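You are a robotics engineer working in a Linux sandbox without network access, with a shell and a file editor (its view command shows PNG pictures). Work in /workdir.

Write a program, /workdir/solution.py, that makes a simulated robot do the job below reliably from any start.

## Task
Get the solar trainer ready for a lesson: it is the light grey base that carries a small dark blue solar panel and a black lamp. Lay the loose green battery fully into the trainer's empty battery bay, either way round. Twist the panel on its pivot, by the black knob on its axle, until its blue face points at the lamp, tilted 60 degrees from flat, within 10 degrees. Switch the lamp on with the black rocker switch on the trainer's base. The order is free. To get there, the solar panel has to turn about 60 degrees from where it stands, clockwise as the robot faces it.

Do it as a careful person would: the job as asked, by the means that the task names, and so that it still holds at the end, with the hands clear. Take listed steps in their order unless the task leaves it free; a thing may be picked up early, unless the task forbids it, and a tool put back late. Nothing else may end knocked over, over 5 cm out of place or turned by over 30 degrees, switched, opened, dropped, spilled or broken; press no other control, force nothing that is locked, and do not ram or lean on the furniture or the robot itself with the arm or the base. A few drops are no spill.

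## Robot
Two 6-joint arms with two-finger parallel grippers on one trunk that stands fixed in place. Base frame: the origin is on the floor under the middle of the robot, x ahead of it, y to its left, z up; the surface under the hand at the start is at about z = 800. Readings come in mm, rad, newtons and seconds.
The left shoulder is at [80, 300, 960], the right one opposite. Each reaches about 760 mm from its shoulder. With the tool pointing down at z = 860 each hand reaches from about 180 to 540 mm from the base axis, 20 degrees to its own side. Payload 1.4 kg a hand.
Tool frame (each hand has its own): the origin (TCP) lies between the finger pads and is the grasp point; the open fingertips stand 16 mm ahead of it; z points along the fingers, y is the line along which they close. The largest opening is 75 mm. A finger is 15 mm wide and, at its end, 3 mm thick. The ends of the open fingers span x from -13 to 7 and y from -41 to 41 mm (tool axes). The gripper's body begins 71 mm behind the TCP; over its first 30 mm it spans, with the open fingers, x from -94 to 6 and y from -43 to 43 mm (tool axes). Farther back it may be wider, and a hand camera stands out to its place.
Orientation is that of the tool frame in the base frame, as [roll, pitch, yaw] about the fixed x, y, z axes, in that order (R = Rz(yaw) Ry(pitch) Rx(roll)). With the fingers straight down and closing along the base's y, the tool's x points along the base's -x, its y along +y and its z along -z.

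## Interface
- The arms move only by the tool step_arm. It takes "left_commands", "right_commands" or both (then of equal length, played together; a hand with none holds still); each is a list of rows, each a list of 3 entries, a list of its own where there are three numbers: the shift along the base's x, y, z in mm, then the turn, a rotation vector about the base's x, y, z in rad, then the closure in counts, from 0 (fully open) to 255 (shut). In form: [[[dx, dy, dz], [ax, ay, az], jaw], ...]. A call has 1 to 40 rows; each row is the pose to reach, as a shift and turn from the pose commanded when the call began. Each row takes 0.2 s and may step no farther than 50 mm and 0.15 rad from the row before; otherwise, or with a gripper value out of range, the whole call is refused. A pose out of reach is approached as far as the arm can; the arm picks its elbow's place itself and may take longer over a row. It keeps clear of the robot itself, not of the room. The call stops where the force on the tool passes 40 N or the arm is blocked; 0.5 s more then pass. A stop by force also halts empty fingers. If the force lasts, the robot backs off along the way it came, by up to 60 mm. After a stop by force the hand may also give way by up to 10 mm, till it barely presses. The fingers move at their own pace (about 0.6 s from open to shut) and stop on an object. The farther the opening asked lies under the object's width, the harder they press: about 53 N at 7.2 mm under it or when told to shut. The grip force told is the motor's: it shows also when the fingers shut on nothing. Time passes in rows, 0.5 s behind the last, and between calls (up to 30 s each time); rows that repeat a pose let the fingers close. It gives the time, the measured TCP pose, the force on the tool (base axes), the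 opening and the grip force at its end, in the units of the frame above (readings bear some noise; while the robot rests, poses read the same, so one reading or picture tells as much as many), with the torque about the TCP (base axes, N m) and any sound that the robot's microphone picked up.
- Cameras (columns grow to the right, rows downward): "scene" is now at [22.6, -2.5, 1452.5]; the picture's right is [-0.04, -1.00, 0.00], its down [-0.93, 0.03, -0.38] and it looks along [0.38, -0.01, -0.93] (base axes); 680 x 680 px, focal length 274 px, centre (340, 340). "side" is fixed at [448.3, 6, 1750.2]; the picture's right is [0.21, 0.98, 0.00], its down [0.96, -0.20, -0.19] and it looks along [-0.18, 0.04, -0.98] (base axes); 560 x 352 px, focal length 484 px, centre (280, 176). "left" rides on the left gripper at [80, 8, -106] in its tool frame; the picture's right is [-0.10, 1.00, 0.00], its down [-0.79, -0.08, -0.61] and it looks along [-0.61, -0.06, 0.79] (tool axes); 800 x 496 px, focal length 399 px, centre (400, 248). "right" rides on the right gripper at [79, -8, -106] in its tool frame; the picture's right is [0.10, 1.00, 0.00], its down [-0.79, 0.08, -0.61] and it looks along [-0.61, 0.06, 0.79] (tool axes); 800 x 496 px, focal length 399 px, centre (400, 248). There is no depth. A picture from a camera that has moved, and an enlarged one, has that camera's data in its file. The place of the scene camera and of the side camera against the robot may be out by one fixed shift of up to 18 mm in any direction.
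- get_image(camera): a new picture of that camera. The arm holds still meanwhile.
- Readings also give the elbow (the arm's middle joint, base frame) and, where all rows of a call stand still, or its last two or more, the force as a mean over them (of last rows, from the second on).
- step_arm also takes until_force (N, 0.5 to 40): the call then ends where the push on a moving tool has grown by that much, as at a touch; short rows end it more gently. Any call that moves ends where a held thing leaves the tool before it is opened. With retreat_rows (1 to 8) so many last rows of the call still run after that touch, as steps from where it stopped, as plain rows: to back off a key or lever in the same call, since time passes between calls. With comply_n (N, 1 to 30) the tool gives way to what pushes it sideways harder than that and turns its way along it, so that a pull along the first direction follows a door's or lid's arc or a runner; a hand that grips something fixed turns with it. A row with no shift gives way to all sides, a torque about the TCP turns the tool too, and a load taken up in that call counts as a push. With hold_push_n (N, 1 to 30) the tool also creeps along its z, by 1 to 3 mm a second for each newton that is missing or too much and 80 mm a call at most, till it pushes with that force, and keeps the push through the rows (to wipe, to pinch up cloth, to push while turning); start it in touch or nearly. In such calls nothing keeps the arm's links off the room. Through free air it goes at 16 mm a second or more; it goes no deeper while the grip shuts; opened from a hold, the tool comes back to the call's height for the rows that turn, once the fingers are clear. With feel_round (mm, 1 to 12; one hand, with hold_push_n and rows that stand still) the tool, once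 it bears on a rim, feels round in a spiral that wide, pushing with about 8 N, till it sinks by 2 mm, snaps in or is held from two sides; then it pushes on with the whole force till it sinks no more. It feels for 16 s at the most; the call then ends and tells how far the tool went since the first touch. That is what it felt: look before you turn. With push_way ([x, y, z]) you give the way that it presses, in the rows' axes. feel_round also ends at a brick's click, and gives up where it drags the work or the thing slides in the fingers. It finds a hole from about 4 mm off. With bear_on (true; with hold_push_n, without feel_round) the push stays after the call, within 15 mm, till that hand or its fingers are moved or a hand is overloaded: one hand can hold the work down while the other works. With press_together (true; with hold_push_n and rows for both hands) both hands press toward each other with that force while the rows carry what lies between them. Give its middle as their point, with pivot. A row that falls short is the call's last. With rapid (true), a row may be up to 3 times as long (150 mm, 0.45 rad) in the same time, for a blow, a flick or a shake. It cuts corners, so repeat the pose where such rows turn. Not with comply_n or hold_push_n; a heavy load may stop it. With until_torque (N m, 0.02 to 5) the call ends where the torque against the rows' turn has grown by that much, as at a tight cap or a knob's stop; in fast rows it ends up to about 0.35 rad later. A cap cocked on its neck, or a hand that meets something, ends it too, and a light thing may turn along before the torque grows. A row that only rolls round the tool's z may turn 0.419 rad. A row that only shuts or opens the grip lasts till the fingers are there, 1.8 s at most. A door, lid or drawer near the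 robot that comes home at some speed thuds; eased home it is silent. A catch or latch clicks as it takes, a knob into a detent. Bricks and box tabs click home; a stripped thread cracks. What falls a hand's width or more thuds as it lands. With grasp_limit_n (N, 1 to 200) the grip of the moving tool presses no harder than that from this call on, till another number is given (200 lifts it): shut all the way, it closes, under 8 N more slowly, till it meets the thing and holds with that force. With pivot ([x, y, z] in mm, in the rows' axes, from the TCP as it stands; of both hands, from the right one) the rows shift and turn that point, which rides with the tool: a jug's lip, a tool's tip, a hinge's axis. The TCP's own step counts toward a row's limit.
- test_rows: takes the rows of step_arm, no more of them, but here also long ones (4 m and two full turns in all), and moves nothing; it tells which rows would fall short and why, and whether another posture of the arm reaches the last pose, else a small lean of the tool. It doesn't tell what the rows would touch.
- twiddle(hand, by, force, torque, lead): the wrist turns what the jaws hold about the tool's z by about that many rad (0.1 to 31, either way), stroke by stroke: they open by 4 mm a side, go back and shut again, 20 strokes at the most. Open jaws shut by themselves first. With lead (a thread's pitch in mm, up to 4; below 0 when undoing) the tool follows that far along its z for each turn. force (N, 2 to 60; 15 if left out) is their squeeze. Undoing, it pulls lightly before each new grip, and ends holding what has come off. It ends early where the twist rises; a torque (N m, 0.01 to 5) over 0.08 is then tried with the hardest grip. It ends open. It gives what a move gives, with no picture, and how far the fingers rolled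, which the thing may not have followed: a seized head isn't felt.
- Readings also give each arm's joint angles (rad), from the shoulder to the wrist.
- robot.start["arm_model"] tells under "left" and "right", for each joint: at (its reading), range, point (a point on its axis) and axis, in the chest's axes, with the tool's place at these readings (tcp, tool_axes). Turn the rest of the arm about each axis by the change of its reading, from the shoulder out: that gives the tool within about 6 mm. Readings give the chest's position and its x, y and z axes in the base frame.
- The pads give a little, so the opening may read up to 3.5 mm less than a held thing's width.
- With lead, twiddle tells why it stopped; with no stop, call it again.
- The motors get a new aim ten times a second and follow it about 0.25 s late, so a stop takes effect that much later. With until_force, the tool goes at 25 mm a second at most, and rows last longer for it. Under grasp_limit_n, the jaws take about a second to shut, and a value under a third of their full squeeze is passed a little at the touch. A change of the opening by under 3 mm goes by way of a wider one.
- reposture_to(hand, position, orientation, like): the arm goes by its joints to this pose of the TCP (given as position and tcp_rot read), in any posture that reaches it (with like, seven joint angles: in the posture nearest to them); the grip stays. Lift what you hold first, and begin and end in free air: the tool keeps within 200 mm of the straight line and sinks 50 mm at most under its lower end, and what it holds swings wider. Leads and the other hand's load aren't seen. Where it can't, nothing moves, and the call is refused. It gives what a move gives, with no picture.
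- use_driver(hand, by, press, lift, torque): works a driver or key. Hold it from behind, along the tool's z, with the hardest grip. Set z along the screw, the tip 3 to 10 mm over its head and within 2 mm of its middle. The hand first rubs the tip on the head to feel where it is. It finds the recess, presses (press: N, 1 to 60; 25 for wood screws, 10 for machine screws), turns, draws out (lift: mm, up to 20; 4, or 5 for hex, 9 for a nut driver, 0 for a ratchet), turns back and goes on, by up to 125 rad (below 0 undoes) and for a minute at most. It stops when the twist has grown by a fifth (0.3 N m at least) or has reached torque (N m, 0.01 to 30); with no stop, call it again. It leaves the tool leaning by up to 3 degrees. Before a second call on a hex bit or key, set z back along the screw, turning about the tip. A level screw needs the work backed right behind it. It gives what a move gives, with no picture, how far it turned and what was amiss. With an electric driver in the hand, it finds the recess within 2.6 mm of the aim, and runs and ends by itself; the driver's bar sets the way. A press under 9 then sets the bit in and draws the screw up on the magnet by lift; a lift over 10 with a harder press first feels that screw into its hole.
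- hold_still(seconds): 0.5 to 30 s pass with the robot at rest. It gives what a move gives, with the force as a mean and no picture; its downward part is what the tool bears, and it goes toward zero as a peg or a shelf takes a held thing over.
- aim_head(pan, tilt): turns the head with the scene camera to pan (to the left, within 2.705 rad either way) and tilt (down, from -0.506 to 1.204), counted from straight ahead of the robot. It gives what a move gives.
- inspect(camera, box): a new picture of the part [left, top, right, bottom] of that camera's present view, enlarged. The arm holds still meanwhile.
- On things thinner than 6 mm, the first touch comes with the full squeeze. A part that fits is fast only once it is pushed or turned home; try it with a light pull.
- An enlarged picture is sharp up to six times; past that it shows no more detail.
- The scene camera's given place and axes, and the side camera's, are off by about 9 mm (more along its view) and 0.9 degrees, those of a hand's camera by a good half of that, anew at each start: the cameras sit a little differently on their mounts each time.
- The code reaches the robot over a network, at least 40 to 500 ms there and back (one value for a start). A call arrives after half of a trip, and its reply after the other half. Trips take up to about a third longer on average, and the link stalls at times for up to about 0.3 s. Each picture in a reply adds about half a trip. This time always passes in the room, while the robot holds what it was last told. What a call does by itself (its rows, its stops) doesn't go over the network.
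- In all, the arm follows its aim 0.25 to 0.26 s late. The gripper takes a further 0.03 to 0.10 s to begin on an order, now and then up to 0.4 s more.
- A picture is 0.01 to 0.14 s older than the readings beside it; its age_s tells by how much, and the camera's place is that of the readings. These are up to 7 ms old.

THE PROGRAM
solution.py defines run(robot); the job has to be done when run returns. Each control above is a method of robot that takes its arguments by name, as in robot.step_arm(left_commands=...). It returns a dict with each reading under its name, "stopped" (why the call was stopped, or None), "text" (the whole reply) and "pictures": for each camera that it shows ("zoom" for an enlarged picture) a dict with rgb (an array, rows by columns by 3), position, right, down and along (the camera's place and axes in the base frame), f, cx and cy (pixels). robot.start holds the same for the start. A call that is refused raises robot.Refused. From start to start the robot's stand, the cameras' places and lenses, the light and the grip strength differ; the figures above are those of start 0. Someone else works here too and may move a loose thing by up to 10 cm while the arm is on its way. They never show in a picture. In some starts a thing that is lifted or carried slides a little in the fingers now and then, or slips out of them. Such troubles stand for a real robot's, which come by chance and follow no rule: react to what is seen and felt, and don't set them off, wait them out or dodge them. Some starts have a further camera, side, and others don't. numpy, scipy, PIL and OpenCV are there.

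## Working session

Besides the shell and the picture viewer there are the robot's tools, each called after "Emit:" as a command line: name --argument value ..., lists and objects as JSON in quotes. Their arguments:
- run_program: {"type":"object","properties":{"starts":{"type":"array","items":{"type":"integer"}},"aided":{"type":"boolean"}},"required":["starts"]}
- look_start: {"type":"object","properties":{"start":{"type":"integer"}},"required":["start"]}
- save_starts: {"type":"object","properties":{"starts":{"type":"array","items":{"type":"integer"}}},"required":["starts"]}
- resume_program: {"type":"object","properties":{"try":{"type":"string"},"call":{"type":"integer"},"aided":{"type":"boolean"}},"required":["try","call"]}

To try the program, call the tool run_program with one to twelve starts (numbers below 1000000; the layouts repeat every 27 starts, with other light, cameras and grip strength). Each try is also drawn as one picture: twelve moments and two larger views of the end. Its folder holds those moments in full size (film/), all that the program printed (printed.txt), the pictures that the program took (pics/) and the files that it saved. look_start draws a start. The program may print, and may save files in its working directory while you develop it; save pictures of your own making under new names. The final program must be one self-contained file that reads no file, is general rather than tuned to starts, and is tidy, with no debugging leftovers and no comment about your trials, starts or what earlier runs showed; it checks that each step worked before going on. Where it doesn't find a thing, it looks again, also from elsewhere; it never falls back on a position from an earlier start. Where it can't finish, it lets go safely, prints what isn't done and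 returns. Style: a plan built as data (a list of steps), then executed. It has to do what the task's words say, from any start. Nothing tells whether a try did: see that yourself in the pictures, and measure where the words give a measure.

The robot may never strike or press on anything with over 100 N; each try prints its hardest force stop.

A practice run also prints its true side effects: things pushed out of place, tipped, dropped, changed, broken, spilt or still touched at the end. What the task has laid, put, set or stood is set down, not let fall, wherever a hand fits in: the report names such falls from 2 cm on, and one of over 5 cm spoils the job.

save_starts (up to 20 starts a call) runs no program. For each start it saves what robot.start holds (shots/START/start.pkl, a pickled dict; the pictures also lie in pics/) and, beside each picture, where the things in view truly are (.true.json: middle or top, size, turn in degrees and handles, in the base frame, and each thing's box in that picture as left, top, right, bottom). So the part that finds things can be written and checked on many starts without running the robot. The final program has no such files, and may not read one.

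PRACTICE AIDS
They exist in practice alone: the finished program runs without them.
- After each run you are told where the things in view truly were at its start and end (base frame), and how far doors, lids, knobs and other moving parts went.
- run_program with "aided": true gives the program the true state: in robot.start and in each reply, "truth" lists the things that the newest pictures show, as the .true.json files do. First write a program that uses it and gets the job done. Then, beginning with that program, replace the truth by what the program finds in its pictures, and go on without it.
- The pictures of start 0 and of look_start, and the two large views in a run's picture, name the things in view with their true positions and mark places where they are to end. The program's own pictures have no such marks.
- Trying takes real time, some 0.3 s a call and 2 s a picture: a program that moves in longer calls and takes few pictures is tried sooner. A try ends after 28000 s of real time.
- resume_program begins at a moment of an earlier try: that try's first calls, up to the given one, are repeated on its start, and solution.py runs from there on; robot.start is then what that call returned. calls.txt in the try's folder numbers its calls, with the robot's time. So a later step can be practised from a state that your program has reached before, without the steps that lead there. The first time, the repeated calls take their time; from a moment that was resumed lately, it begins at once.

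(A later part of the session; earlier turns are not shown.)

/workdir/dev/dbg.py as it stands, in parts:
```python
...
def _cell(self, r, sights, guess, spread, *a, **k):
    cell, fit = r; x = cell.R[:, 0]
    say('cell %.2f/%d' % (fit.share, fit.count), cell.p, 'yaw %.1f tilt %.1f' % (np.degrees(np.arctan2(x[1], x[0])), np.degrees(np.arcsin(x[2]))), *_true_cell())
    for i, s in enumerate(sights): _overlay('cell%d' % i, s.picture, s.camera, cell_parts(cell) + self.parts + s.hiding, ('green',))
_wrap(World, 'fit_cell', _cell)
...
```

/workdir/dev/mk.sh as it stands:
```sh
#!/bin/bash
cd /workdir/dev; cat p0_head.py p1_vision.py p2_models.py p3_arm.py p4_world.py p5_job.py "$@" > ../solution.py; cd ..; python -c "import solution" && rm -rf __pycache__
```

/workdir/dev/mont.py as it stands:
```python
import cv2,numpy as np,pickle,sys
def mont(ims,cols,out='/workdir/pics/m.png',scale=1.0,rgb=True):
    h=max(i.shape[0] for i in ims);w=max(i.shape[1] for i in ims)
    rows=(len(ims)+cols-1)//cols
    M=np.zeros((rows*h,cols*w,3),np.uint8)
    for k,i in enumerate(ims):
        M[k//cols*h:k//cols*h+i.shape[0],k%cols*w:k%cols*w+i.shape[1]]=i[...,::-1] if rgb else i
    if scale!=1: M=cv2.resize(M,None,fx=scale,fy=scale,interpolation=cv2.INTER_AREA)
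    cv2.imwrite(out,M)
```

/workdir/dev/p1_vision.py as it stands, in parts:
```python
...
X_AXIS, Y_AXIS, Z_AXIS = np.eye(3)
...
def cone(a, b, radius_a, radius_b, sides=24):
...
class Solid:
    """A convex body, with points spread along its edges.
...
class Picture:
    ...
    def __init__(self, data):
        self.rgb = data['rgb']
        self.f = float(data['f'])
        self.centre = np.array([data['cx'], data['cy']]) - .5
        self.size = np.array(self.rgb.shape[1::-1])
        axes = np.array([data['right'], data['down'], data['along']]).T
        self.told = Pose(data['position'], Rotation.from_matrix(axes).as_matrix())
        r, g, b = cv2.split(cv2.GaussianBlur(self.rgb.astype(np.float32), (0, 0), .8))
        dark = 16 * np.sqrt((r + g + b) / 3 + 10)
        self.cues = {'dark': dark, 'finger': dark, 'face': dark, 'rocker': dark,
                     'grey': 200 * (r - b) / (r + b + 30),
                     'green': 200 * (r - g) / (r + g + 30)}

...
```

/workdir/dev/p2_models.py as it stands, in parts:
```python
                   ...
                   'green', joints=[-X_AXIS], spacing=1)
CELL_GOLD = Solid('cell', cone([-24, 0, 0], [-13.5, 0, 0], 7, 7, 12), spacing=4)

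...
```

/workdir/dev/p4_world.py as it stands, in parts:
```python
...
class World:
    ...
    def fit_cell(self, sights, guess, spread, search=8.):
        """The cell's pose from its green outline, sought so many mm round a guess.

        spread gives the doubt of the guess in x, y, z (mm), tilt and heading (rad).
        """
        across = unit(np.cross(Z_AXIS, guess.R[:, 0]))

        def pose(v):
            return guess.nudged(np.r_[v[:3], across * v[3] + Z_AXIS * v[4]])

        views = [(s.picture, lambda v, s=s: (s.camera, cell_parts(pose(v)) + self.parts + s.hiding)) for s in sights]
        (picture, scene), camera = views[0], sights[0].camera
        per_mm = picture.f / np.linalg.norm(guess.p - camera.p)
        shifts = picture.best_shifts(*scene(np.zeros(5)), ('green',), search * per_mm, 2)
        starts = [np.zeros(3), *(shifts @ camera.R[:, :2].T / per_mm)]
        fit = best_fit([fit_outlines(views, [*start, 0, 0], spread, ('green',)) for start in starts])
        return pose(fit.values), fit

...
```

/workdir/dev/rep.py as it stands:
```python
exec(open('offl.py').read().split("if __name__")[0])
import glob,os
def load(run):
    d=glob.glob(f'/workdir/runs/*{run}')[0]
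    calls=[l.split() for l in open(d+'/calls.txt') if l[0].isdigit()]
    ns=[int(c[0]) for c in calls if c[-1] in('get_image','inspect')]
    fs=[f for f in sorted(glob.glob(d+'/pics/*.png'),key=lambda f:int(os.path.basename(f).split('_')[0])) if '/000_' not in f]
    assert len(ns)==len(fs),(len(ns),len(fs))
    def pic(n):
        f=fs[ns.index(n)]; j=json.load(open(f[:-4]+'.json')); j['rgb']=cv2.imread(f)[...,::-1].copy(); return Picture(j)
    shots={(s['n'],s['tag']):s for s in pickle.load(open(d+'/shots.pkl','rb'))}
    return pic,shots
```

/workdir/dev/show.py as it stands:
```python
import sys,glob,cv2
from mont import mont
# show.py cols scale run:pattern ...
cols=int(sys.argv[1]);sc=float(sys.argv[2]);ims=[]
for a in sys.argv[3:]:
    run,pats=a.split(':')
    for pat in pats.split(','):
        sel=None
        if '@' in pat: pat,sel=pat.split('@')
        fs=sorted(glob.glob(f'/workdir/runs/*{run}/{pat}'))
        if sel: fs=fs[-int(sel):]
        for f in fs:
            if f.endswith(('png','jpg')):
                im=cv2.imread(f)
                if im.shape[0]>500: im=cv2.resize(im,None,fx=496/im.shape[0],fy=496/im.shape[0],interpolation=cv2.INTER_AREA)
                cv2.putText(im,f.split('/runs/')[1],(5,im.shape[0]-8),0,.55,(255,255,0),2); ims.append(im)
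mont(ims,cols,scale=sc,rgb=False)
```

```bash
cd /workdir; ls runs; cat runs/009_start1/log.txt | cut -c1-220
```

```text
003_start0
004_start0
005_start2
006_start0
007_start0
007_start1
008_start0
008_start1
009_start0
009_start1
[1 3s]    l 13 [-127.2   57.3   79.5] tip [277.4 361.6 155.8] F 1 0 1 w 74.9 | dq 0 0 0 0 0 0 | e -3 -7 13 2 -9 -9 | lag 0 0 0 0 0 0
[2 3s] mount left [  77.     5.4 -101.7]
[3 6s]    r 12 [-56.5 -79.9  65.5] tip [ 254.5 -380.4  135.9] F 2 0 0 w 75.2 | dq 0 0 0 0 0 0 | e -4 -6 -7 10 -7 -3 | lag 0 0 0 0 0 0
[4 6s] mount right [  88.7   -7.8 -105.9]
[7 8s] cam 0.97/784 [-20.2   7.2   8.8] [ 0.  -0.3 -1.7] panel 0.0
[7 8s] trainer [487.  177.8 800. ] [ 0.   0.  -0.3]
[8 8s] cam 0.96/775 [-0.1  0.1  0. ] [-0. -0. -0.] panel 0.0
[8 8s] panel 0.3 0.0
[9 15s]    l 24 [254.6 -59.6 -26.4] tip [ 39.9 115.9 133. ] F -8 -4 -1 w 39.8 | dq -17 1316 -1403 419 -918 23 | e 3 15 -15 11 -13 3 | lag -3 -7 5 2 -5 -4
[10 15s] cam 0.90/216 [-13.5   3.1  -2. ] [-0.5 -2.  -0.5] panel 0.3
[11 20s]    l 12 [ 19.4 -36.7 -29.2] tip [47.1 79.4 99.1] F 6 3 -1 w 39.8 | dq 105 -184 419 -534 131 314 | e 2 -8 -10 7 8 2 | lag 0 7 -5 6 -5 4
[12 21s]    l 5 [0.5 5.5 3.9] tip [ 47.1  83.3 104.1] F -2 -2 -2 w 39.8 | dq -5 0 -28 35 12 -7 | e -1 -13 2 -10 11 2 | lag 0 -7 -5 6 5 -4
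[12 21s] settled, off [-0.5  0.2  1.3] [-0.3  0.4  0. ]
[13 21s] cam 0.98/196 [-0.4 -2.   0.2] [-0.1  0.7 -0.7] panel 0.2
[14 23s]    l 7 [  7.9 -13.9 -13.7] tip [55.4 68.9 92.3] F 4 2 0 w 39.8 | dq 29 -1 47 -116 19 58 | e 2 -5 5 -5 4 3 | lag -2 -7 5 -6 5 -4
[15 25s]    l 4 [-2.9  2.  -4.8] tip [52.9 70.  88.5] F 3 1 1 w 39.8 | dq -5 0 15 -3 -2 0 | e 0 6 -11 14 -2 -5 | lag 1 1 5 -1 -3 -3
[16 26s]    l 4 [ 0.6 -3.4  1.6] tip [52.1 67.8 90.4] F -5 -1 -1 w 39.8 | dq 5 0 -8 12 0 -4 | e 2 10 -15 10 -6 -9 | lag -1 7 -5 6 -5 -4
[16 26s] settled, off [-1.6 -1.1  0.3] [0.1 0.4 0. ]
[17 26s] cam 0.93/165 [-0.3  1.5  0.1] [ 0.3 -0.1  0.2] panel 0.2
[18 28s]    l 7 [  5.2 -13.2 -12.2] tip [58.9 57.  85.3] F -1 1 2 w 39.8 | dq 26 12 7 -56 -1 30 | e 1 24 -11 7 -7 -2 | lag 1 7 -5 2 -5 -4
[19 30s]    l 4 [-0.4  3.8 -4.2] tip [56.7 58.4 76.6] F -4 -1 0 w 39.8 | dq -3 19 -2 7 -2 -2 | e -2 17 -19 12 -3 -6 | lag 1 7 0 -1 -5 3
[20 32s]    l 5 [ 3.5 -1.6  7. ] tip [59.2 57.8 79.7] F -3 -1 0 w 39.8 | dq 2 0 -11 2 0 0 | e 0 5 -12 1 -2 -3 | lag -3 0 -5 3 -2 -1
[20 32s] settled, off [ 0.9 -0.5 -0.8] [ 0.  -0.  -0.1]
[21 34s]    l 4 [0. 0. 0.] tip [59.8 57.8 79.4] F -4 0 0 w 23.0 | dq 1 0 0 -3 3 0 | e 0 4 -10 3 -3 0 | lag -1 -7 2 -6 0 2
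[21 34s] grip (0,) 23.0 28.8 tip [58.9 57.6 79.2]
[22 34s] cam 0.90/134 [-0.4 -0.3  0.5] [ 0.1  0.2 -0. ] panel 0.2
[23 39s]    l 17 [-0.  -4.5  2.5] tip [59.5 60.  79.2] F -8 2 -2 w 23.1 | dq 217 -61 -116 158 720 -10 | e 3 4 -10 2 6 -6 | lag -1 -7 3 -4 -1 4
[24 39s] cam 0.99/292 [1.8 1.5 1.6] [-0.3  1.3 -0.7] panel 38.1
[25 42s]    l 11 [-0.  -2.9 -0. ] tip [59.1 61.2 79.4] F -7 3 -2 w 23.1 | dq 132 77 -133 112 394 17 | e 6 9 -12 1 16 -4 | lag 2 7 -5 6 4 -4
[26 42s] cam 0.97/231 [ 1.8 -0.1  0.4] [-0.2  0.9  0. ] panel 59.0
[27 44s]    l 4 [0. 0. 0.] tip [59.9 62.1 78.2] F 0 0 -1 w 39.9 | dq -1 0 0 0 -2 2 | e 8 9 -12 2 16 -6 | lag 4 7 -5 6 5 2
[27 44s] grip (40,) 39.9 0.0 tip [58.9 62.2 77.9]
[28 48s]    l 15 [-23.6 -16.6  74.6] tip [ 36.6  43.6 143.7] F 0 0 -1 w 39.9 | dq 50 -32 -208 267 19 38 | e 2 -9 -17 8 8 0 | lag 4 7 -5 6 4 0
[29 53s]    l 21 [-249.4  141.3   10.3] tip [-209.3  182.3  162.7] F 2 0 2 w 39.9 | dq -506 -1120 1376 -314 -345 -401 | e -6 -5 4 9 -9 -5 | lag -3 -7 -5 6 -4 4
[30 53s] cam 0.99/804 [-0.6  0.   0.5] [-0. -0.  0.] panel 59.0
[30 53s] panel 59.1 59.0
[32 53s] cell 0.85/83 [-105.3 -260.1    7. ] yaw -179.4 tilt 0.1 true [-115. -260.    7.] -90.0 90
[32 53s] cell 0.98/94 [-115.5 -260.1    7. ] yaw 0.4 tilt 0.6 true [-115. -260.    7.] -90.0 90
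[33 61s]    l 27 [  90.1 -442.7 -117.7] tip [-119.7 -259.8   49. ] F -4 5 0 w 27.8 | dq 1190 1005 -789 -216 421 1126 | e 1 22 -26 15 6 -1 | lag -4 -5 5 -6 -5 -4
[34 61s] cam 0.92/245 [-1.4  3.1 -1.4] [ 1.3 -0.1 -0.4] panel 59.1
[35 61s] cell 0.94/88 [-115.6 -259.6    7.3] yaw -0.3 tilt 0.4 true [-115. -260.    7.] -90.0 90
[36 64s]    l 8 [  5.2  -4.1 -25.8] tip [-115.2 -261.2   22.8] F -3 4 0 w 27.8 | dq -1 67 -16 -48 0 -5 | e 0 10 -2 -7 3 -7 | lag -3 7 -5 6 5 -4
[37 65s]    l 4 [-0.2  1.2  2.5] tip [-115.4 -260.9   19.3] F 2 -4 0 w 27.8 | dq 0 -2 17 -21 0 -7 | e -1 -2 -4 5 4 -7 | lag -4 -5 5 -6 1 -4
[37 65s] settled, off [-0.3 -1.2 -5.1] [ 0.   0.  -0.1]
[38 65s] cam 0.88/153 [-1.8 -2.1 -0.4] [ 0.1  0.  -0. ] panel 59.1
[39 65s] cell 0.89/84 [-117.5 -260.5    7.7] yaw -0.1 tilt -0.0 true [-115. -260.    7.] -90.0 90
[40 67s]    l 5 [ -0.3   0.7 -11. ] tip [-116.4 -262.8   15.2] F 0 -1 2 w 27.8 | dq -4 2 14 -19 -6 5 | e -3 10 3 -5 -6 -2 | lag -4 -7 3 6 2 -4
[41 69s]    l 4 [-1.3  3.5  1.5] tip [-119.  -258.3   13.4] F -2 2 -1 w 27.8 | dq -2 0 4 16 0 -2 | e -3 3 3 -8 -5 -7 | lag -4 5 5 -4 -5 1
[41 69s] settled, off [-1.9  2.2 -0.4] [ 0.6  0.4 -0. ]
[42 69s] cam 0.89/152 [-0.6 -0.7  0.3] [-0. -0.  0.] panel 59.1
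[43 69s] cell 0.63/59 [-116.2 -260.7    7.1] yaw -0.2 tilt 0.2 true [-115. -260.    7.] -90.0 90
[44 71s]    l 6 [  3.8   0.1 -11.9] tip [-114.5 -261.6    7.6] F 0 -1 2 w 27.8 | dq -5 8 12 -44 0 -9 | e -2 13 8 -8 1 -6 | lag -4 -2 5 -6 -5 -4
[45 72s]    l 4 [-3.1 -0.4  1.3] tip [-115.7 -261.7    7.3] F 1 -2 3 w 27.8 | dq 4 0 2 0 0 2 | e 0 8 10 -4 0 -3 | lag -2 7 5 -6 2 -3
[45 72s] settled, off [ 0.  -1.   1.2] [-0.1 -0.1 -0. ]
[46 74s]    l 4 [0. 0. 0.] tip [-115.8 -261.5    7.4] F 2 -1 2 w 12.8 | dq 0 -1 2 -1 2 -2 | e 0 11 5 2 0 2 | lag 0 2 5 -2 1 1
[46 74s] grip (0,) 12.8 25.9 tip [-116.7 -261.5    6.9]
[47 77s]    l 8 [ 1.4 -1.8 26.7] tip [-118.2 -258.5   18.8] F 3 -4 -1 w 12.8 | dq 0 -11 -34 64 0 -1 | e 0 -16 -3 1 -1 -3 | lag 0 5 -1 4 1 4
[47 77s] settled, off [-2.4  3.1 -8.6] [1.  0.7 0. ]
[48 82s]    l 23 [ -7.9 218.   38.8] tip [-126.2  -45.6   62.4] F 4 -1 0 w 12.8 | dq -587 -592 758 -232 -543 -379 | e -2 -11 2 6 -9 -5 | lag -1 -7 -5 4 -1 -1
[49 82s] cam 0.96/241 [ 0.3 -0.1  1.1] [-0.8 -0.8  0.1] panel 59.1
[50 82s] cell 0.59/16 [-125.9  -46.9   65.3] yaw 1.0 tilt -12.5 true [-126.  -47.   65.] -89.0 77
[51 84s]    l 5 [ 0.6  4.  -9.2] tip [-127.6  -42.6   58.6] F -2 0 -1 w 12.8 | dq -8 30 -18 28 -10 -33 | e -4 2 -4 -2 -7 -4 | lag -4 -7 5 -6 -5 -4
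[51 84s] settled, off [-3.9  0.2  0. ] [ 0.3  0.9 -0.2]
[52 84s] cam 0.95/231 [ 0.  -0.   0.4] [-0.2 -0.  -0. ] panel 59.1
[53 84s] cell 0.56/15 [-128.8  -43.3   59.2] yaw -0.4 tilt -14.1 true [-129.  -43.   59.] -90.0 75
[54 89s]    l 18 [89.   0.3 -0.3] tip [-37.9 -42.4  61.5] F -5 1 0 w 12.8 | dq -72 295 -436 148 -18 -65 | e -2 8 -3 -3 -6 -1 | lag -4 7 -1 -6 -4 -3
[55 90s]    l 4 [-0.3 -0.7 -4.4] tip [-35.7 -44.   60.5] F 0 0 2 w 12.8 | dq 4 2 4 -17 2 5 | e -1 12 2 0 1 2 | lag -3 7 1 -6 -3 -1
[56 92s]    l 4 [-2.   1.9 -1.3] tip [-40.3 -42.1  55.4] F -4 0 0 w 12.8 | dq -2 8 3 14 0 -1 | e -4 6 -2 -2 -4 -4 | lag -1 7 5 -3 5 2
[56 92s] settled, off [-3.5  0.7 -3.1] [ 0.3  1.  -0. ]
[57 92s] cam 0.81/281 [ 0.5 -0.5 -0.1] [ 0.1 -0.   0.1] panel 59.1
[58 92s] cell 0.59/16 [-41.2 -42.5  55.4] yaw 0.1 tilt -14.9 true [-41. -42.  55.] -90.0 75
[59 94s]    l 4 [ 2.5 -1.2 -2.8] tip [-35.4 -43.5  50.7] F 2 0 -1 w 12.8 | dq 0 0 24 -51 0 0 | e -1 -7 11 -8 1 -2 | lag -4 1 1 -5 -1 -3
[60 95s]    l 4 [-1.1  0.6 -0.2] tip [-37.5 -42.9  48.4] F 3 0 0 w 12.8 | dq 0 0 9 -3 0 0 | e -1 -12 9 -8 3 -2 | lag -1 -7 5 -6 5 -2
[61 97s]    l 4 [ 1.6 -0.2  3.8] tip [-37.4 -42.6  48.5] F 2 0 -1 w 12.8 | dq 0 -1 0 0 4 0 | e -1 -15 0 0 2 -3 | lag 0 -7 4 -6 5 -2
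[61 97s] settled, off [-0.9  0.2 -2. ] [0.1 0.2 0. ]
[62 97s] cam 0.81/280 [ 0.1  0.4 -0.1] [ 0.   0.2 -0. ] panel 59.1
[63 97s] cell 0.69/20 [-39.4 -42.4  48.5] yaw -0.0 tilt -14.0 true [-39. -43.  48.] -90.0 76
[64 99s]    l 6 [ -1.7  -1.  -12.1] tip [-36.4 -42.7  45.1] F 0 1 2 w 12.8 | dq 0 1 14 -23 0 0 | e 2 0 12 -13 3 4 | lag -1 -7 -5 2 3 -3
[64 99s] settled, off [-0.3  0.2  0.9] [-0.1  0.1 -0.1]
[65 99s] cam 0.81/277 [-0.2  0.1  0.1] [ 0.  -0.1  0. ] panel 59.1
[66 99s] cell 0.69/20 [-38.7 -42.6  45.9] yaw -0.1 tilt -13.5 true [-38. -43.  45.] -90.0 77
[67 101s]    l 5 [7.9 1.7 0.9] tip [-31.3 -42.2  45.7] F -4 0 0 w 12.8 | dq -4 16 -28 9 0 -2 | e -3 10 -6 -2 1 -4 | lag 2 7 5 -6 5 4
[68 102s]    l 4 [ 2.7 -3.3 -1.4] tip [-31.2 -43.6  43.7] F -2 2 1 w 12.8 | dq 6 11 -10 7 0 2 | e -1 8 -4 -18 -1 0 | lag -2 7 -5 5 3 -4
[68 102s] settled, off [-1.5 -0.6 -0.2] [ 0.1  0.3 -0.1]
[69 102s] cam 0.82/282 [0.4 0.2 0. ] [-0.1 -0.   0.1] panel 59.1
[70 102s] cell 0.66/19 [-33.4 -43.3  44.7] yaw -0.1 tilt -13.9 true [-32. -44.  44.] -90.0 76
[71 105s]    l 4 [0. 0. 0.] tip [-28.6 -45.8  45.1] F -3 0 1 w 19.8 | dq -2 1 -2 -7 -11 0 | e -1 7 1 -11 10 0 | lag -1 6 -3 -6 1 0
[71 105s] grip (20,) 19.8 0.1 tip [-29.6 -45.9  44.9]
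[72 107s]    l 9 [-9.5 11.3 37.2] tip [-38.4 -34.3  70.1] F 0 1 -2 w 19.8 | dq -18 -66 -7 89 2 -16 | e -3 -18 -8 8 2 -7 | lag -1 4 2 0 5 -1
[73 107s] cam 0.84/370 [-0.5 -0.7 -0.1] [-0.   0.1 -0.2] panel 59.1
[74 107s] cell 0.93/89 [-40.2 -42.2  43.1] yaw -0.3 tilt -2.1 true [-34. -44.  37.] -90.0 90
[75 113s]    l 21 [-174.   214.3   84.1] tip [-211.6  181.2  159.3] F -1 -2 -1 w 19.8 | dq -523 -761 485 302 115 -649 | e 2 0 -13 9 9 1 | lag -3 -7 -5 6 -4 -4
[76 113s] cam 0.99/800 [ 0.1 -0.1 -0.1] [ 0.  0. -0.] panel 59.1
[77 120s]    r 27 [234.  355.8 -60.5] tip [  -0.2 -199.5   81.2] F -5 -3 -1 w 0.0 | dq 869 1189 -1257 58 -36 1152 | e -2 13 -12 4 -3 -1 | lag -4 -6 -5 6 -5 -4
[78 120s] cam 0.97/307 [-16.7   6.4  -1.8] [-0.4 -0.8 -3.3] panel 59.1
[79 124s]    r 19 [56.8 71.2 -6.3] tip [  42.8 -123.9   80.1] F 1 0 2 w 0.0 | dq -35 127 -24 -416 -346 241 | e -2 15 -4 -4 -6 7 | lag -4 7 -5 6 -5 -4
[80 126s]    r 4 [-2.9 -1.8 -3.5] tip [  39.7 -125.3   74.4] F -4 -1 1 w 0.0 | dq -4 27 -31 42 -19 10 | e -3 15 -11 6 -6 4 | lag -4 7 -5 6 -5 4
[81 127s]    r 4 [-0.2  0.7  4.8] tip [  38.4 -124.7   75.2] F -5 -2 -1 w 0.0 | dq 2 0 -7 11 5 -2 | e -2 9 -17 9 -1 -5 | lag -3 7 -5 6 -3 0
[81 127s] settled, off [-1.1  1.  -1.2] [-0.1  0.2 -0.2]
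[82 127s] cam 0.98/279 [ 2.1 -2.4  2.3] [0.1 1.4 0.3] panel 59.1
[83 130s]    r 9 [  7.3  19.2 -22. ] tip [  47.1 -108.8   57. ] F -7 -4 0 w 0.0 | dq 25 76 -70 -44 19 16 | e 3 3 11 -16 6 7 | lag -3 1 -5 6 2 -4
[84 131s]    r 4 [ 0.1 -3.9 -1.3] tip [  45.9 -111.    49.6] F 2 0 -1 w 0.0 | dq -2 -1 29 -21 6 3 | e -1 -6 6 -5 5 7 | lag 2 -6 5 -6 5 4
[85 133s]    r 5 [-1.1  2.3  8.2] tip [  45.  -110.8   49.6] F -2 0 -2 w 0.0 | dq 2 0 0 4 0 2 | e 1 -15 -4 2 -3 1 | lag -2 -7 1 4 4 4
[85 133s] settled, off [-0.6 -0.1 -5.8] [-0.1  0.4 -0.1]
[86 133s] cam 0.98/285 [ 0.2 -0.2 -0.3] [-0.2 -0.  -0.2] panel 59.1
[86 133s] settled, off [-0.3 -0.8 -0.1] [-0.3  0.4 -0.2]
[87 133s] cam 0.98/284 [-0.  0. -0.] [-0. -0. -0.] panel 59.1
[88 135s]    r 5 [ -0.9   0.5 -11.2] tip [  47.6 -110.3   49.2] F 2 1 0 w 0.0 | dq 0 -2 7 -21 0 -3 | e 1 -5 17 -14 -10 2 | lag 0 -7 -5 6 -3 -2
[88 135s] settled, off [2.  0.4 2.9] [-0.1 -0.6 -0. ]
[89 137s]   !! heard click
[89 137s]    r 5 [-1.9 -0.9 -8. ] tip [  46.2 -111.3   40.9] F 5 2 0 w 0.0 | dq -2 -2 41 -40 -6 5 | e 1 5 -8 14 -10 3 | lag 0 3 5 -6 -5 -1
[89 137s] settled, off [ 0.6 -0.5 -2.5] [ 0.3 -0.3 -0.3]
[89 137s] settled, off [ 0.6 -0.5 -0.5] [ 0.3 -0.3 -0.3]
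[90 138s]    r 4 [-0.9  1.1 -1.9] tip [  45.  -110.7   42.6] F -7 -3 0 w 0.0 | dq 2 5 -21 26 0 -2 | e 2 10 -3 1 -8 -2 | lag 0 7 -5 6 -5 0
[90 138s] settled, off [-0.6  0.   3.3] [-0.1  0.2 -0.1]
[91 140s]    r 4 [ 0.8 -1.7 -4.6] tip [  45.5 -111.5   42. ] F -1 -1 1 w 0.0 | dq -2 0 1 -2 0 -2 | e 1 14 4 -7 -7 -1 | lag 2 7 1 -6 -2 -4
[91 140s] settled, off [-0.1 -0.8  2.7] [-0.   0.1 -0. ]
[92 141s]    r 4 [-0.2  1.6 -2.9] tip [  45.3 -110.8   40.7] F -5 -2 1 w 0.0 | dq 2 4 -1 -2 -1 0 | e 3 16 6 -12 -2 1 | lag 0 7 5 -6 -1 -3
[92 141s] settled, off [-0.3 -0.1  1.4] [ 0.1  0.2 -0.1]
[93 143s]    r 8 [ 2.3 -0.3 26.9] tip [  46.2 -110.8   52.4] F 0 1 -1 w 0.0 | dq -2 3 -54 58 0 -1 | e 2 -14 11 -6 -2 -1 | lag 2 7 5 -6 4 -1
[93 143s] settled, off [ 0.6 -0.1 -5. ] [-0.2  0.4  0.1]
[94 145s]    r 8 [ -6.8 -14.9  22. ] tip [  39.2 -123.9   70.9] F 6 3 -1 w 0.0 | dq -14 -96 108 -11 -6 -16 | e -2 -23 15 -5 -5 -2 | lag 1 -7 5 1 4 -2
[95 145s] cam 1.00/313 [-0.8  1.3 -0.1] [0.2 0.2 0.3] panel 59.1
[97 149s]    r 11 [-36.3 -73.3   7.9] tip [   1.4 -200.5   88.4] F -4 -3 0 w 0.0 | dq 3 4 -278 583 307 -323 | e 3 3 6 -4 3 -4 | lag -3 -7 5 0 1 -4
[98 155s]    r 27 [-234.8 -354.6   50.1] tip [-232.6 -558.2  134.5] F -2 3 -1 w 0.0 | dq -810 -1281 1522 -237 77 -1099 | e -1 3 -5 1 -4 -5 | lag 4 -7 5 -6 5 1
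[99 155s] cam 0.99/805 [-0.1  0.  -0. ] [-0. -0. -0.] panel 59.1
[99 155s] panel 59.1 59.0
```

```bash
cd /workdir; ls runs/009_start1 runs/009_start1/pics | head -120; cat runs/009_start1/printed.txt | tail -30
```

```text
runs/009_start1:
calls.txt
film
film.png
log.txt
ov_007_cam.jpg
ov_008_cam.jpg
ov_010_cam.jpg
ov_013_cam.jpg
ov_017_cam.jpg
ov_022_cam.jpg
ov_024_cam.jpg
ov_026_cam.jpg
ov_030_cam.jpg
ov_032_cell0.jpg
ov_034_cam.jpg
ov_035_cell0.jpg
ov_038_cam.jpg
ov_039_cell0.jpg
ov_042_cam.jpg
ov_043_cell0.jpg
ov_049_cam.jpg
ov_050_cell0.jpg
ov_052_cam.jpg
ov_053_cell0.jpg
ov_057_cam.jpg
ov_058_cell0.jpg
ov_062_cam.jpg
ov_063_cell0.jpg
ov_065_cam.jpg
ov_066_cell0.jpg
ov_069_cam.jpg
ov_070_cell0.jpg
ov_073_cam.jpg
ov_074_cell0.jpg
ov_076_cam.jpg
ov_078_cam.jpg
ov_082_cam.jpg
ov_086_cam.jpg
ov_087_cam.jpg
ov_095_cam.jpg
ov_099_cam.jpg
pics
printed.txt
shots.pkl
solution.py

runs/009_start1/pics:
000_left.json
000_left.png
000_right.json
000_right.png
000_scene.json
000_scene.png
000_side.json
000_side.png
002_left.json
002_left.png
005_right.json
005_right.png
007_scene.json
007_scene.png
008_zoom.json
008_zoom.png
009_zoom.json
009_zoom.png
012_left.json
012_left.png
016_left.json
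016_left.png
021_left.json
021_left.png
027_left.json
027_left.png
030_left.json
030_left.png
032_left.json
032_left.png
038_zoom.json
038_zoom.png
039_scene.json
039_scene.png
040_zoom.json
040_zoom.png
043_left.json
043_left.png
044_zoom.json
044_zoom.png
047_left.json
047_left.png
048_zoom.json
048_zoom.png
052_left.json
052_left.png
053_zoom.json
053_zoom.png
061_left.json
061_left.png
062_zoom.json
062_zoom.png
064_left.json
064_left.png
065_zoom.json
065_zoom.png
070_left.json
070_left.png
071_zoom.json
071_zoom.png
076_left.json
076_left.png
077_zoom.json
077_zoom.png
079_left.json
079_left.png
080_zoom.json
080_zoom.png
084_left.json
084_left.png
085_zoom.json
085_zoom.png
```

View /workdir/runs/009_start1/film.png

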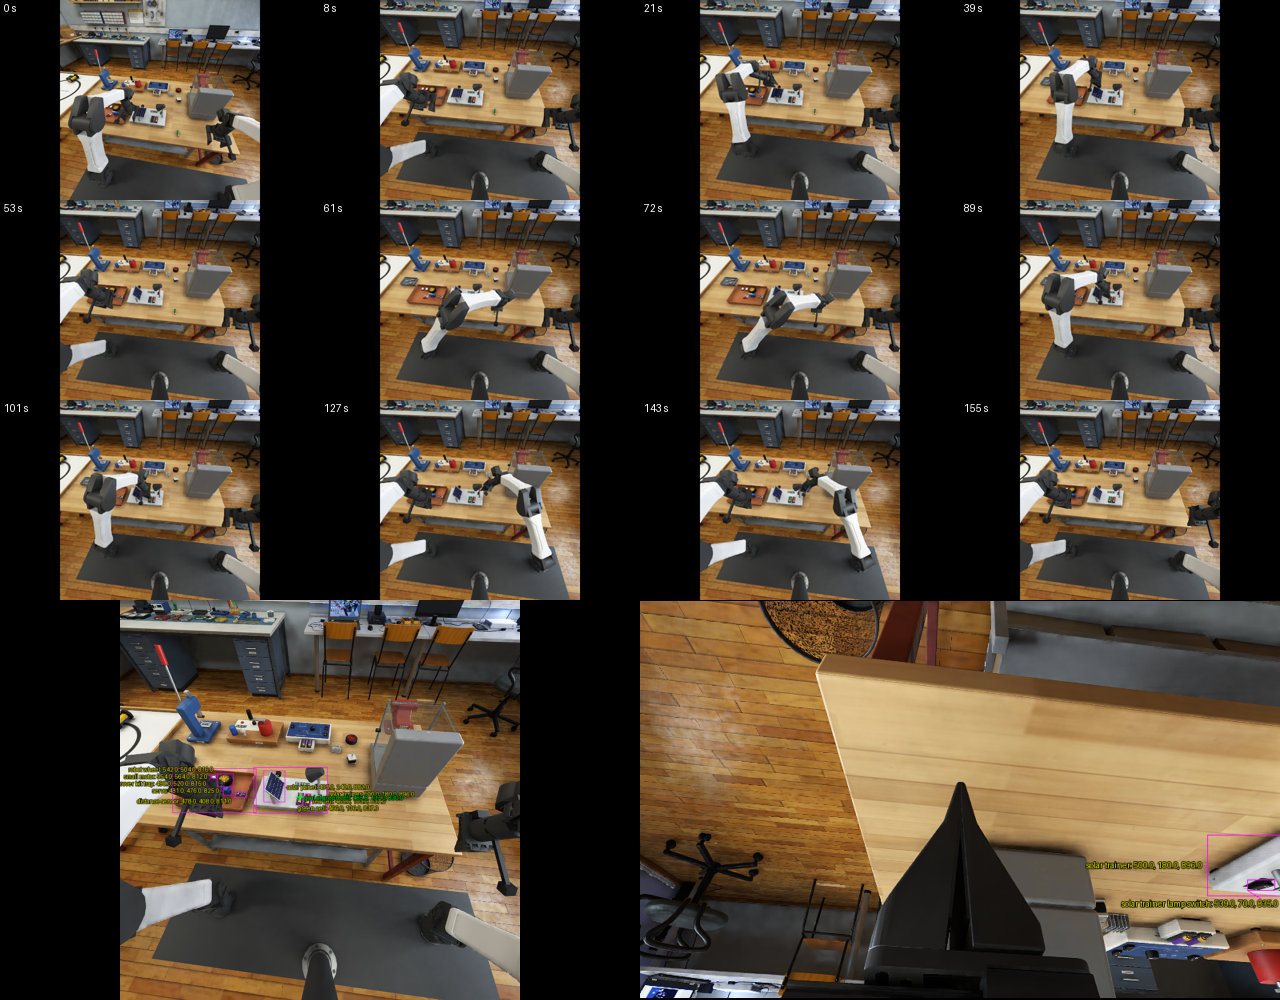

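```bash
cd /workdir/dev; python show.py 3 0.8 '009_start1:ov_035*,ov_043*,ov_050*,ov_066*,ov_074*,ov_076*' ; cat ../runs/009_start0/log.txt | cut -c1-200 | tail -32; python - <<'E'
import json
j=json.load(open('/workdir/shots/0/pics/000_scene.true.json'))
for t in j['things']: print(t)
print({k:v for k,v in j.items() if k!='things'})
E
```

```text
[27 46s]    l 12 [-17.7 -22.3  53.4] tip [ 42.2  39.7 132.5] F 3 -1 0 w 39.8 | dq 162 -129 70 18 307 80 | e 1 -15 1 2 8 0 | lag -2 -7 5 -6 -3 4
[28 52s]    l 23 [-222.4  198.4   21.7] tip [-182.5  233.1  157.5] F 1 -1 -1 w 39.8 | dq -717 -1136 1264 -290 -490 -560 | e -12 5 -14 8 -15 -15 | lag -2 -7 5 -6 3 4
[29 52s] cam 0.98/797 [-0.5  0.9  0.4] [-0.1 -0.  -0. ] panel 59.3
[29 52s] panel 59.6 59.4
[31 52s] cell 0.77/75 [-105.4 -260.6    7. ] yaw 178.9 tilt 0.1 true [-115. -260.    7.] -90.0 90
[31 52s] cell 0.91/89 [-115.6 -260.6    7. ] yaw -0.4 tilt 0.4 true [-115. -260.    7.] -90.0 90
[32 60s]    l 29 [  62.6 -493.6 -112.5] tip [-112.1 -260.5   53. ] F -2 6 0 w 27.8 | dq 1360 1180 -1033 -133 494 1255 | e 3 5 6 -3 6 0 | lag -4 7 4 -6 -5 -4
[33 60s] cam 0.92/237 [ 2.4  8.1 -7. ] [ 1.7 -0.6 -0.7] panel 59.6
[34 60s] cell 0.91/87 [-114.6 -260.7    6.5] yaw 0.2 tilt 1.3 true [-115. -260.    7.] -90.0 90
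[35 63s]    l 8 [ -4.5  -8.3 -25.5] tip [-112.7 -259.7   23.1] F 0 1 1 w 27.8 | dq 15 40 21 -56 7 42 | e 6 7 9 -8 7 7 | lag 3 7 -5 6 1 4
[36 65s]    l 5 [-2.1 -2.3  5.3] tip [-115.  -261.3   23.3] F 0 3 -1 w 27.8 | dq 6 0 0 2 0 3 | e 3 0 2 2 -3 9 | lag 4 7 1 -1 2 4
[36 65s] settled, off [-0.8 -0.6 -0.4] [ 0.1 -0.2 -0.2]
[37 65s] cam 0.90/172 [-0.5 -0.4 -0.9] [0.3 0.  0.1] panel 59.6
[38 65s] cell 0.90/85 [-116.6 -260.9    7.3] yaw 0.1 tilt 0.6 true [-115. -260.    7.] -90.0 90
[39 67s]    l 6 [  0.8   2.4 -15.1] tip [-115.6 -260.7   12.8] F 0 0 2 w 27.8 | dq -6 5 27 -33 -11 7 | e -1 12 1 1 -8 0 | lag 0 -1 -5 6 -5 4
[39 67s] settled, off [ 0.6  0.2 -0.5] [-0.2 -0.3  0.3]
[40 67s] cam 0.86/149 [-1.6 -2.   0.2] [ 0.1 -0.1 -0. ] panel 59.6
[41 67s] cell 0.59/55 [-116.3 -261.6    7.4] yaw -0.1 tilt 0.4 true [-115. -260.    7.] -90.0 90
[41 67s] Traceback (most recent call last):
  File "solution.py", line 1038, in run
    try: _run(robot)
         ~~~~^^^^^^^
  File "solution.py", line 973, in run
    job.lay_cell()
    ~~~~~~~~~~~~^^
  File "solution.py", line 929, in lay_cell
    self.pick_cell(arm, cell, grip)
    ~~~~~~~~~~~~~~^^^^^^^^^^^^^^^^^
  File "solution.py", line 899, in pick_cell
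    raise Trouble('the cell is no longer where it was')
<run_path>.Trouble: the cell is no longer where it was

{'name': 'green cell', 'centre': [335.0, -130.0, 807.0], 'size': [14.0, 14.0, 50.0], 'yaw': -90.0, 'tilt': 90, 'foot_top_z': [798.0, 816.0], 'box': [382, 307, 390, 325]}
{'name': 'solar trainer right cell bay', 'top': [415.0, 87.0, 830.0], 'size': [18.0, 54.0], 'yaw': 90.0}
{'name': 'solar panel', 'centre': [445.0, 190.0, 882.0], 'handles': [[504.0, 190.0, 882.0]], 'moves': 'turns', 'axis': [1.0, 0.0, 0.0], 'pivot': [435.0, 190.0, 882.0], 'now': 0.0, 'shut_open': [0.0, 80.0], 'box': [238, 243, 278, 287]}
{'name': 'solar trainer lamp switch', 'centre': [489.0, 20.0, 835.0], 'handles': [[498.0, 20.0, 839.0]], 'moves': 'turns', 'axis': [0.0, 1.0, 0.0], 'pivot': [489.0, 20.0, 834.0], 'now': -7.0, 'shut_open': [-7.0, 7.0], 'box': [324, 258, 329, 267]}
{'name': 'distance sensor', 'centre': [428.0, 358.0, 811.0], 'size': [45.0, 20.0, 14.0], 'yaw': 89.0, 'tilt': 0, 'foot_top_z': [804.0, 818.0], 'box': [194, 285, 213, 294]}
{'name': 'servo', 'centre': [431.0, 426.0, 825.0], 'size': [54.0, 20.0, 43.0], 'yaw': 92.0, 'tilt': 0, 'foot_top_z': [804.0, 847.0], 'box': [160, 281, 187, 294]}
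{'name': 'rover kit tray', 'centre': [440.0, 470.0, 815.0], 'size': [300.0, 200.0, 30.0], 'yaw': 90.0, 'tilt': 0, 'foot_top_z': [800.0, 830.0], 'box': [118, 251, 221, 321]}
{'name': 'solar trainer', 'centre': [450.0, 130.0, 896.0], 'size': [300.0, 160.0, 192.0], 'yaw': 90.0, 'tilt': 0, 'foot_top_z': [800.0, 992.0], 'box': [228, 228, 344, 308]}
{'name': 'robot wheel', 'centre': [492.0, 454.0, 816.0], 'size': [65.0, 65.0, 24.0], 'yaw': 89.0, 'tilt': 0, 'foot_top_z': [804.0, 828.0], 'box': [157, 258, 180, 278]}
{'name': 'motor driver module', 'centre': [418.0, 490.0, 809.0], 'size': [46.0, 40.0, 10.0], 'yaw': 91.0, 'tilt': 0, 'foot_top_z': [804.0, 814.0], 'box': [144, 288, 164, 302]}
{'name': 'small motor', 'centre': [504.0, 514.0, 812.0], 'size': [21.0, 40.0, 16.0], 'yaw': 90.0, 'tilt': 0, 'foot_top_z': [804.0, 820.0], 'box': [145, 261, 156, 274]}
{'name': 'red cell', 'centre': [415.0, 53.0, 837.0], 'size': [14.0, 14.0, 50.0], 'yaw': -90.0, 'tilt': 90, 'foot_top_z': [828.0, 846.0], 'box': [312, 276, 318, 294]}
{'name': 'small motor', 'centre': [503.0, 553.0, 812.0], 'size': [21.0, 40.0, 16.0], 'yaw': 90.0, 'tilt': 0, 'foot_top_z': [804.0, 820.0], 'box': [130, 261, 142, 275]}
{'name': 'lab balance side door', 'centre': [630.0, -229.0, 992.0], 'handles': [[685.0, -212.0, 998.0]], 'moves': 'slides', 'axis': [-1.0, 0.0, 0.0], 'now': 0.0, 'shut_open': [0.0, 108.0], 'box': [412, 99, 451, 229]}
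{'name': 'purple cell', 'centre': [767.0, 124.0, 837.0], 'size': [14.0, 14.0, 50.0], 'yaw': -90.0, 'tilt': 90, 'foot_top_z': [828.0, 846.0], 'box': [290, 181, 295, 195]}
{'name': 'stepper motor', 'centre': [690.0, -130.0, 828.0], 'size': [42.0, 42.0, 56.0], 'yaw': 105.0, 'tilt': 0, 'foot_top_z': [800.0, 856.0], 'box': [367, 199, 385, 221]}
{'time_s': 0.0}
```

View /workdir/pics/m.png

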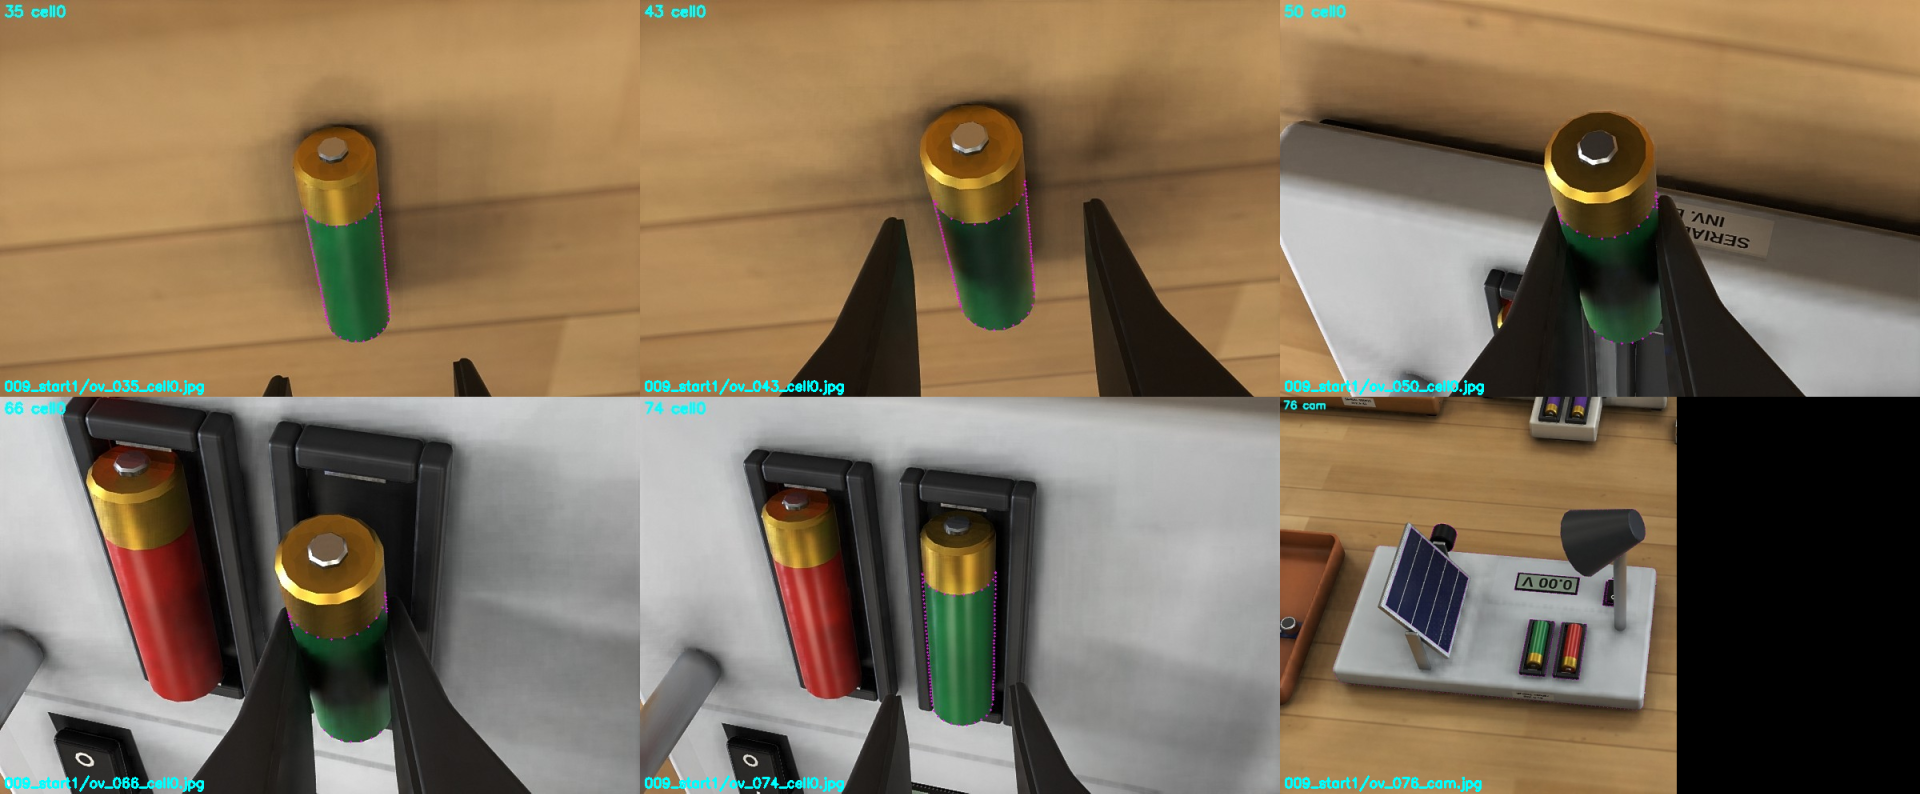

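```bash
cd /workdir/dev; cat t6.py; python - <<'E'
import re
s=open('p1_vision.py').read()
s=s.replace("""                     'green': 200 * (r - g) / (r + g + 30)}""","""                     'green': 200 * (r - g) / (r + g + 30),
                     'gold': 200 * (b - np.minimum(r, g)) / (g + b + 30)}""")
open('p1_vision.py','w').write(s)
s=open('p2_models.py').read()
s=s.replace("""CELL_GOLD = Solid('cell', cone([-24, 0, 0], [-13.5, 0, 0], 7, 7, 12), spacing=4)""","""CELL_GOLD = Solid('cell', np.vstack([cone([-23, 0, 0], [-13.5, 0, 0], 7, 7), cone([-24, 0, 0], [-23.1, 0, 0], 6, 6.9)]),
                  'gold', joints=[X_AXIS], spacing=1)
CELL_CUES = ('green', 'gold')""")
open('p2_models.py','w').write(s)
s=open('p4_world.py').read()
s=s.replace("('green',), search","CELL_CUES, search").replace("spread, ('green',))","spread, CELL_CUES)")
open('p4_world.py','w').write(s)
s=open('dbg.py').read()
s=s.replace("s.hiding, ('green',))","s.hiding, CELL_CUES)")
open('dbg.py','w').write(s)
E
grep -c "cell 0\." ../runs/00[689]*/log.txt; grep "cell 0\.\|cell 1\." ../runs/008*/log.txt | cut -c1-160
```

```text
exec(open('rep.py').read())
w=Job(Fake(0)).world; w.panel=60
import time
for run,n,m in [('008_start0',32,33),('008_start0',36,37),('008_start0',40,41),('008_start1',37,38),('006_start0',45,46),('006_start0',86,87)]:
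    pic,shots=load(run); cam=Pose(*shots[n,'cam']['cam']); p=pic(n)
    cam,fit=w.locate_camera(p,cam,(15,.06),0); t=time.time()
    for g in w.green_patches(Sight(p,cam,[])):
        g=Pose(g.p-[5.3,0,0])
        c,f=w.fit_cell([Sight(pic(m),cam,[])],g,[10,10,4,.03 if g.p[2]<20 else .12,.2])
        print(run,n,g.p,c.p,np.degrees(rotvec_of(c.R)),f.share,f.count,time.time()-t)
../runs/008_start0/log.txt:5
../runs/008_start1/log.txt:4
../runs/009_start0/log.txt:5
../runs/009_start1/log.txt:12
../runs/008_start0/log.txt:[30 46s] cell 0.67/66 [-105.4 -260.7    7. ] yaw 178.9 tilt 0.0 true [-115. -260.    7.] -90.0 90
../runs/008_start0/log.txt:[30 46s] cell 0.69/68 [-115.5 -260.8    7. ] yaw -0.3 tilt 0.2 true [-115. -260.    7.] -90.0 90
../runs/008_start0/log.txt:[33 54s] cell 0.94/88 [-121.  -268.5   10. ] yaw 1.0 tilt 0.9 true [-115. -260.    7.] -90.0 90
../runs/008_start0/log.txt:[37 58s] cell 0.89/84 [-121.8 -267.9   10.3] yaw 0.9 tilt 0.3 true [-115. -260.    7.] -90.0 90
../runs/008_start0/log.txt:[41 62s] cell 0.34/32 [-100.5 -267.2    9.1] yaw 1.1 tilt 0.1 true [-115. -260.    7.] -90.0 90
../runs/008_start1/log.txt:[31 46s] cell 0.86/84 [-105.2 -260.3    6.9] yaw -179.5 tilt 0.1 true [-115. -260.    7.] -90.0 90
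../runs/008_start1/log.txt:[31 46s] cell 0.98/94 [-115.4 -260.3    6.9] yaw 0.2 tilt 0.7 true [-115. -260.    7.] -90.0 90
../runs/008_start1/log.txt:[34 53s] cell 0.91/87 [-123.4 -268.2   11.4] yaw 0.5 tilt 0.1 true [-115. -260.    7.] -90.0 90
../runs/008_start1/log.txt:[38 57s] cell 0.41/39 [-104.  -267.9   10.1] yaw 0.8 tilt -0.1 true [-115. -260.    7.] -90.0 90
```

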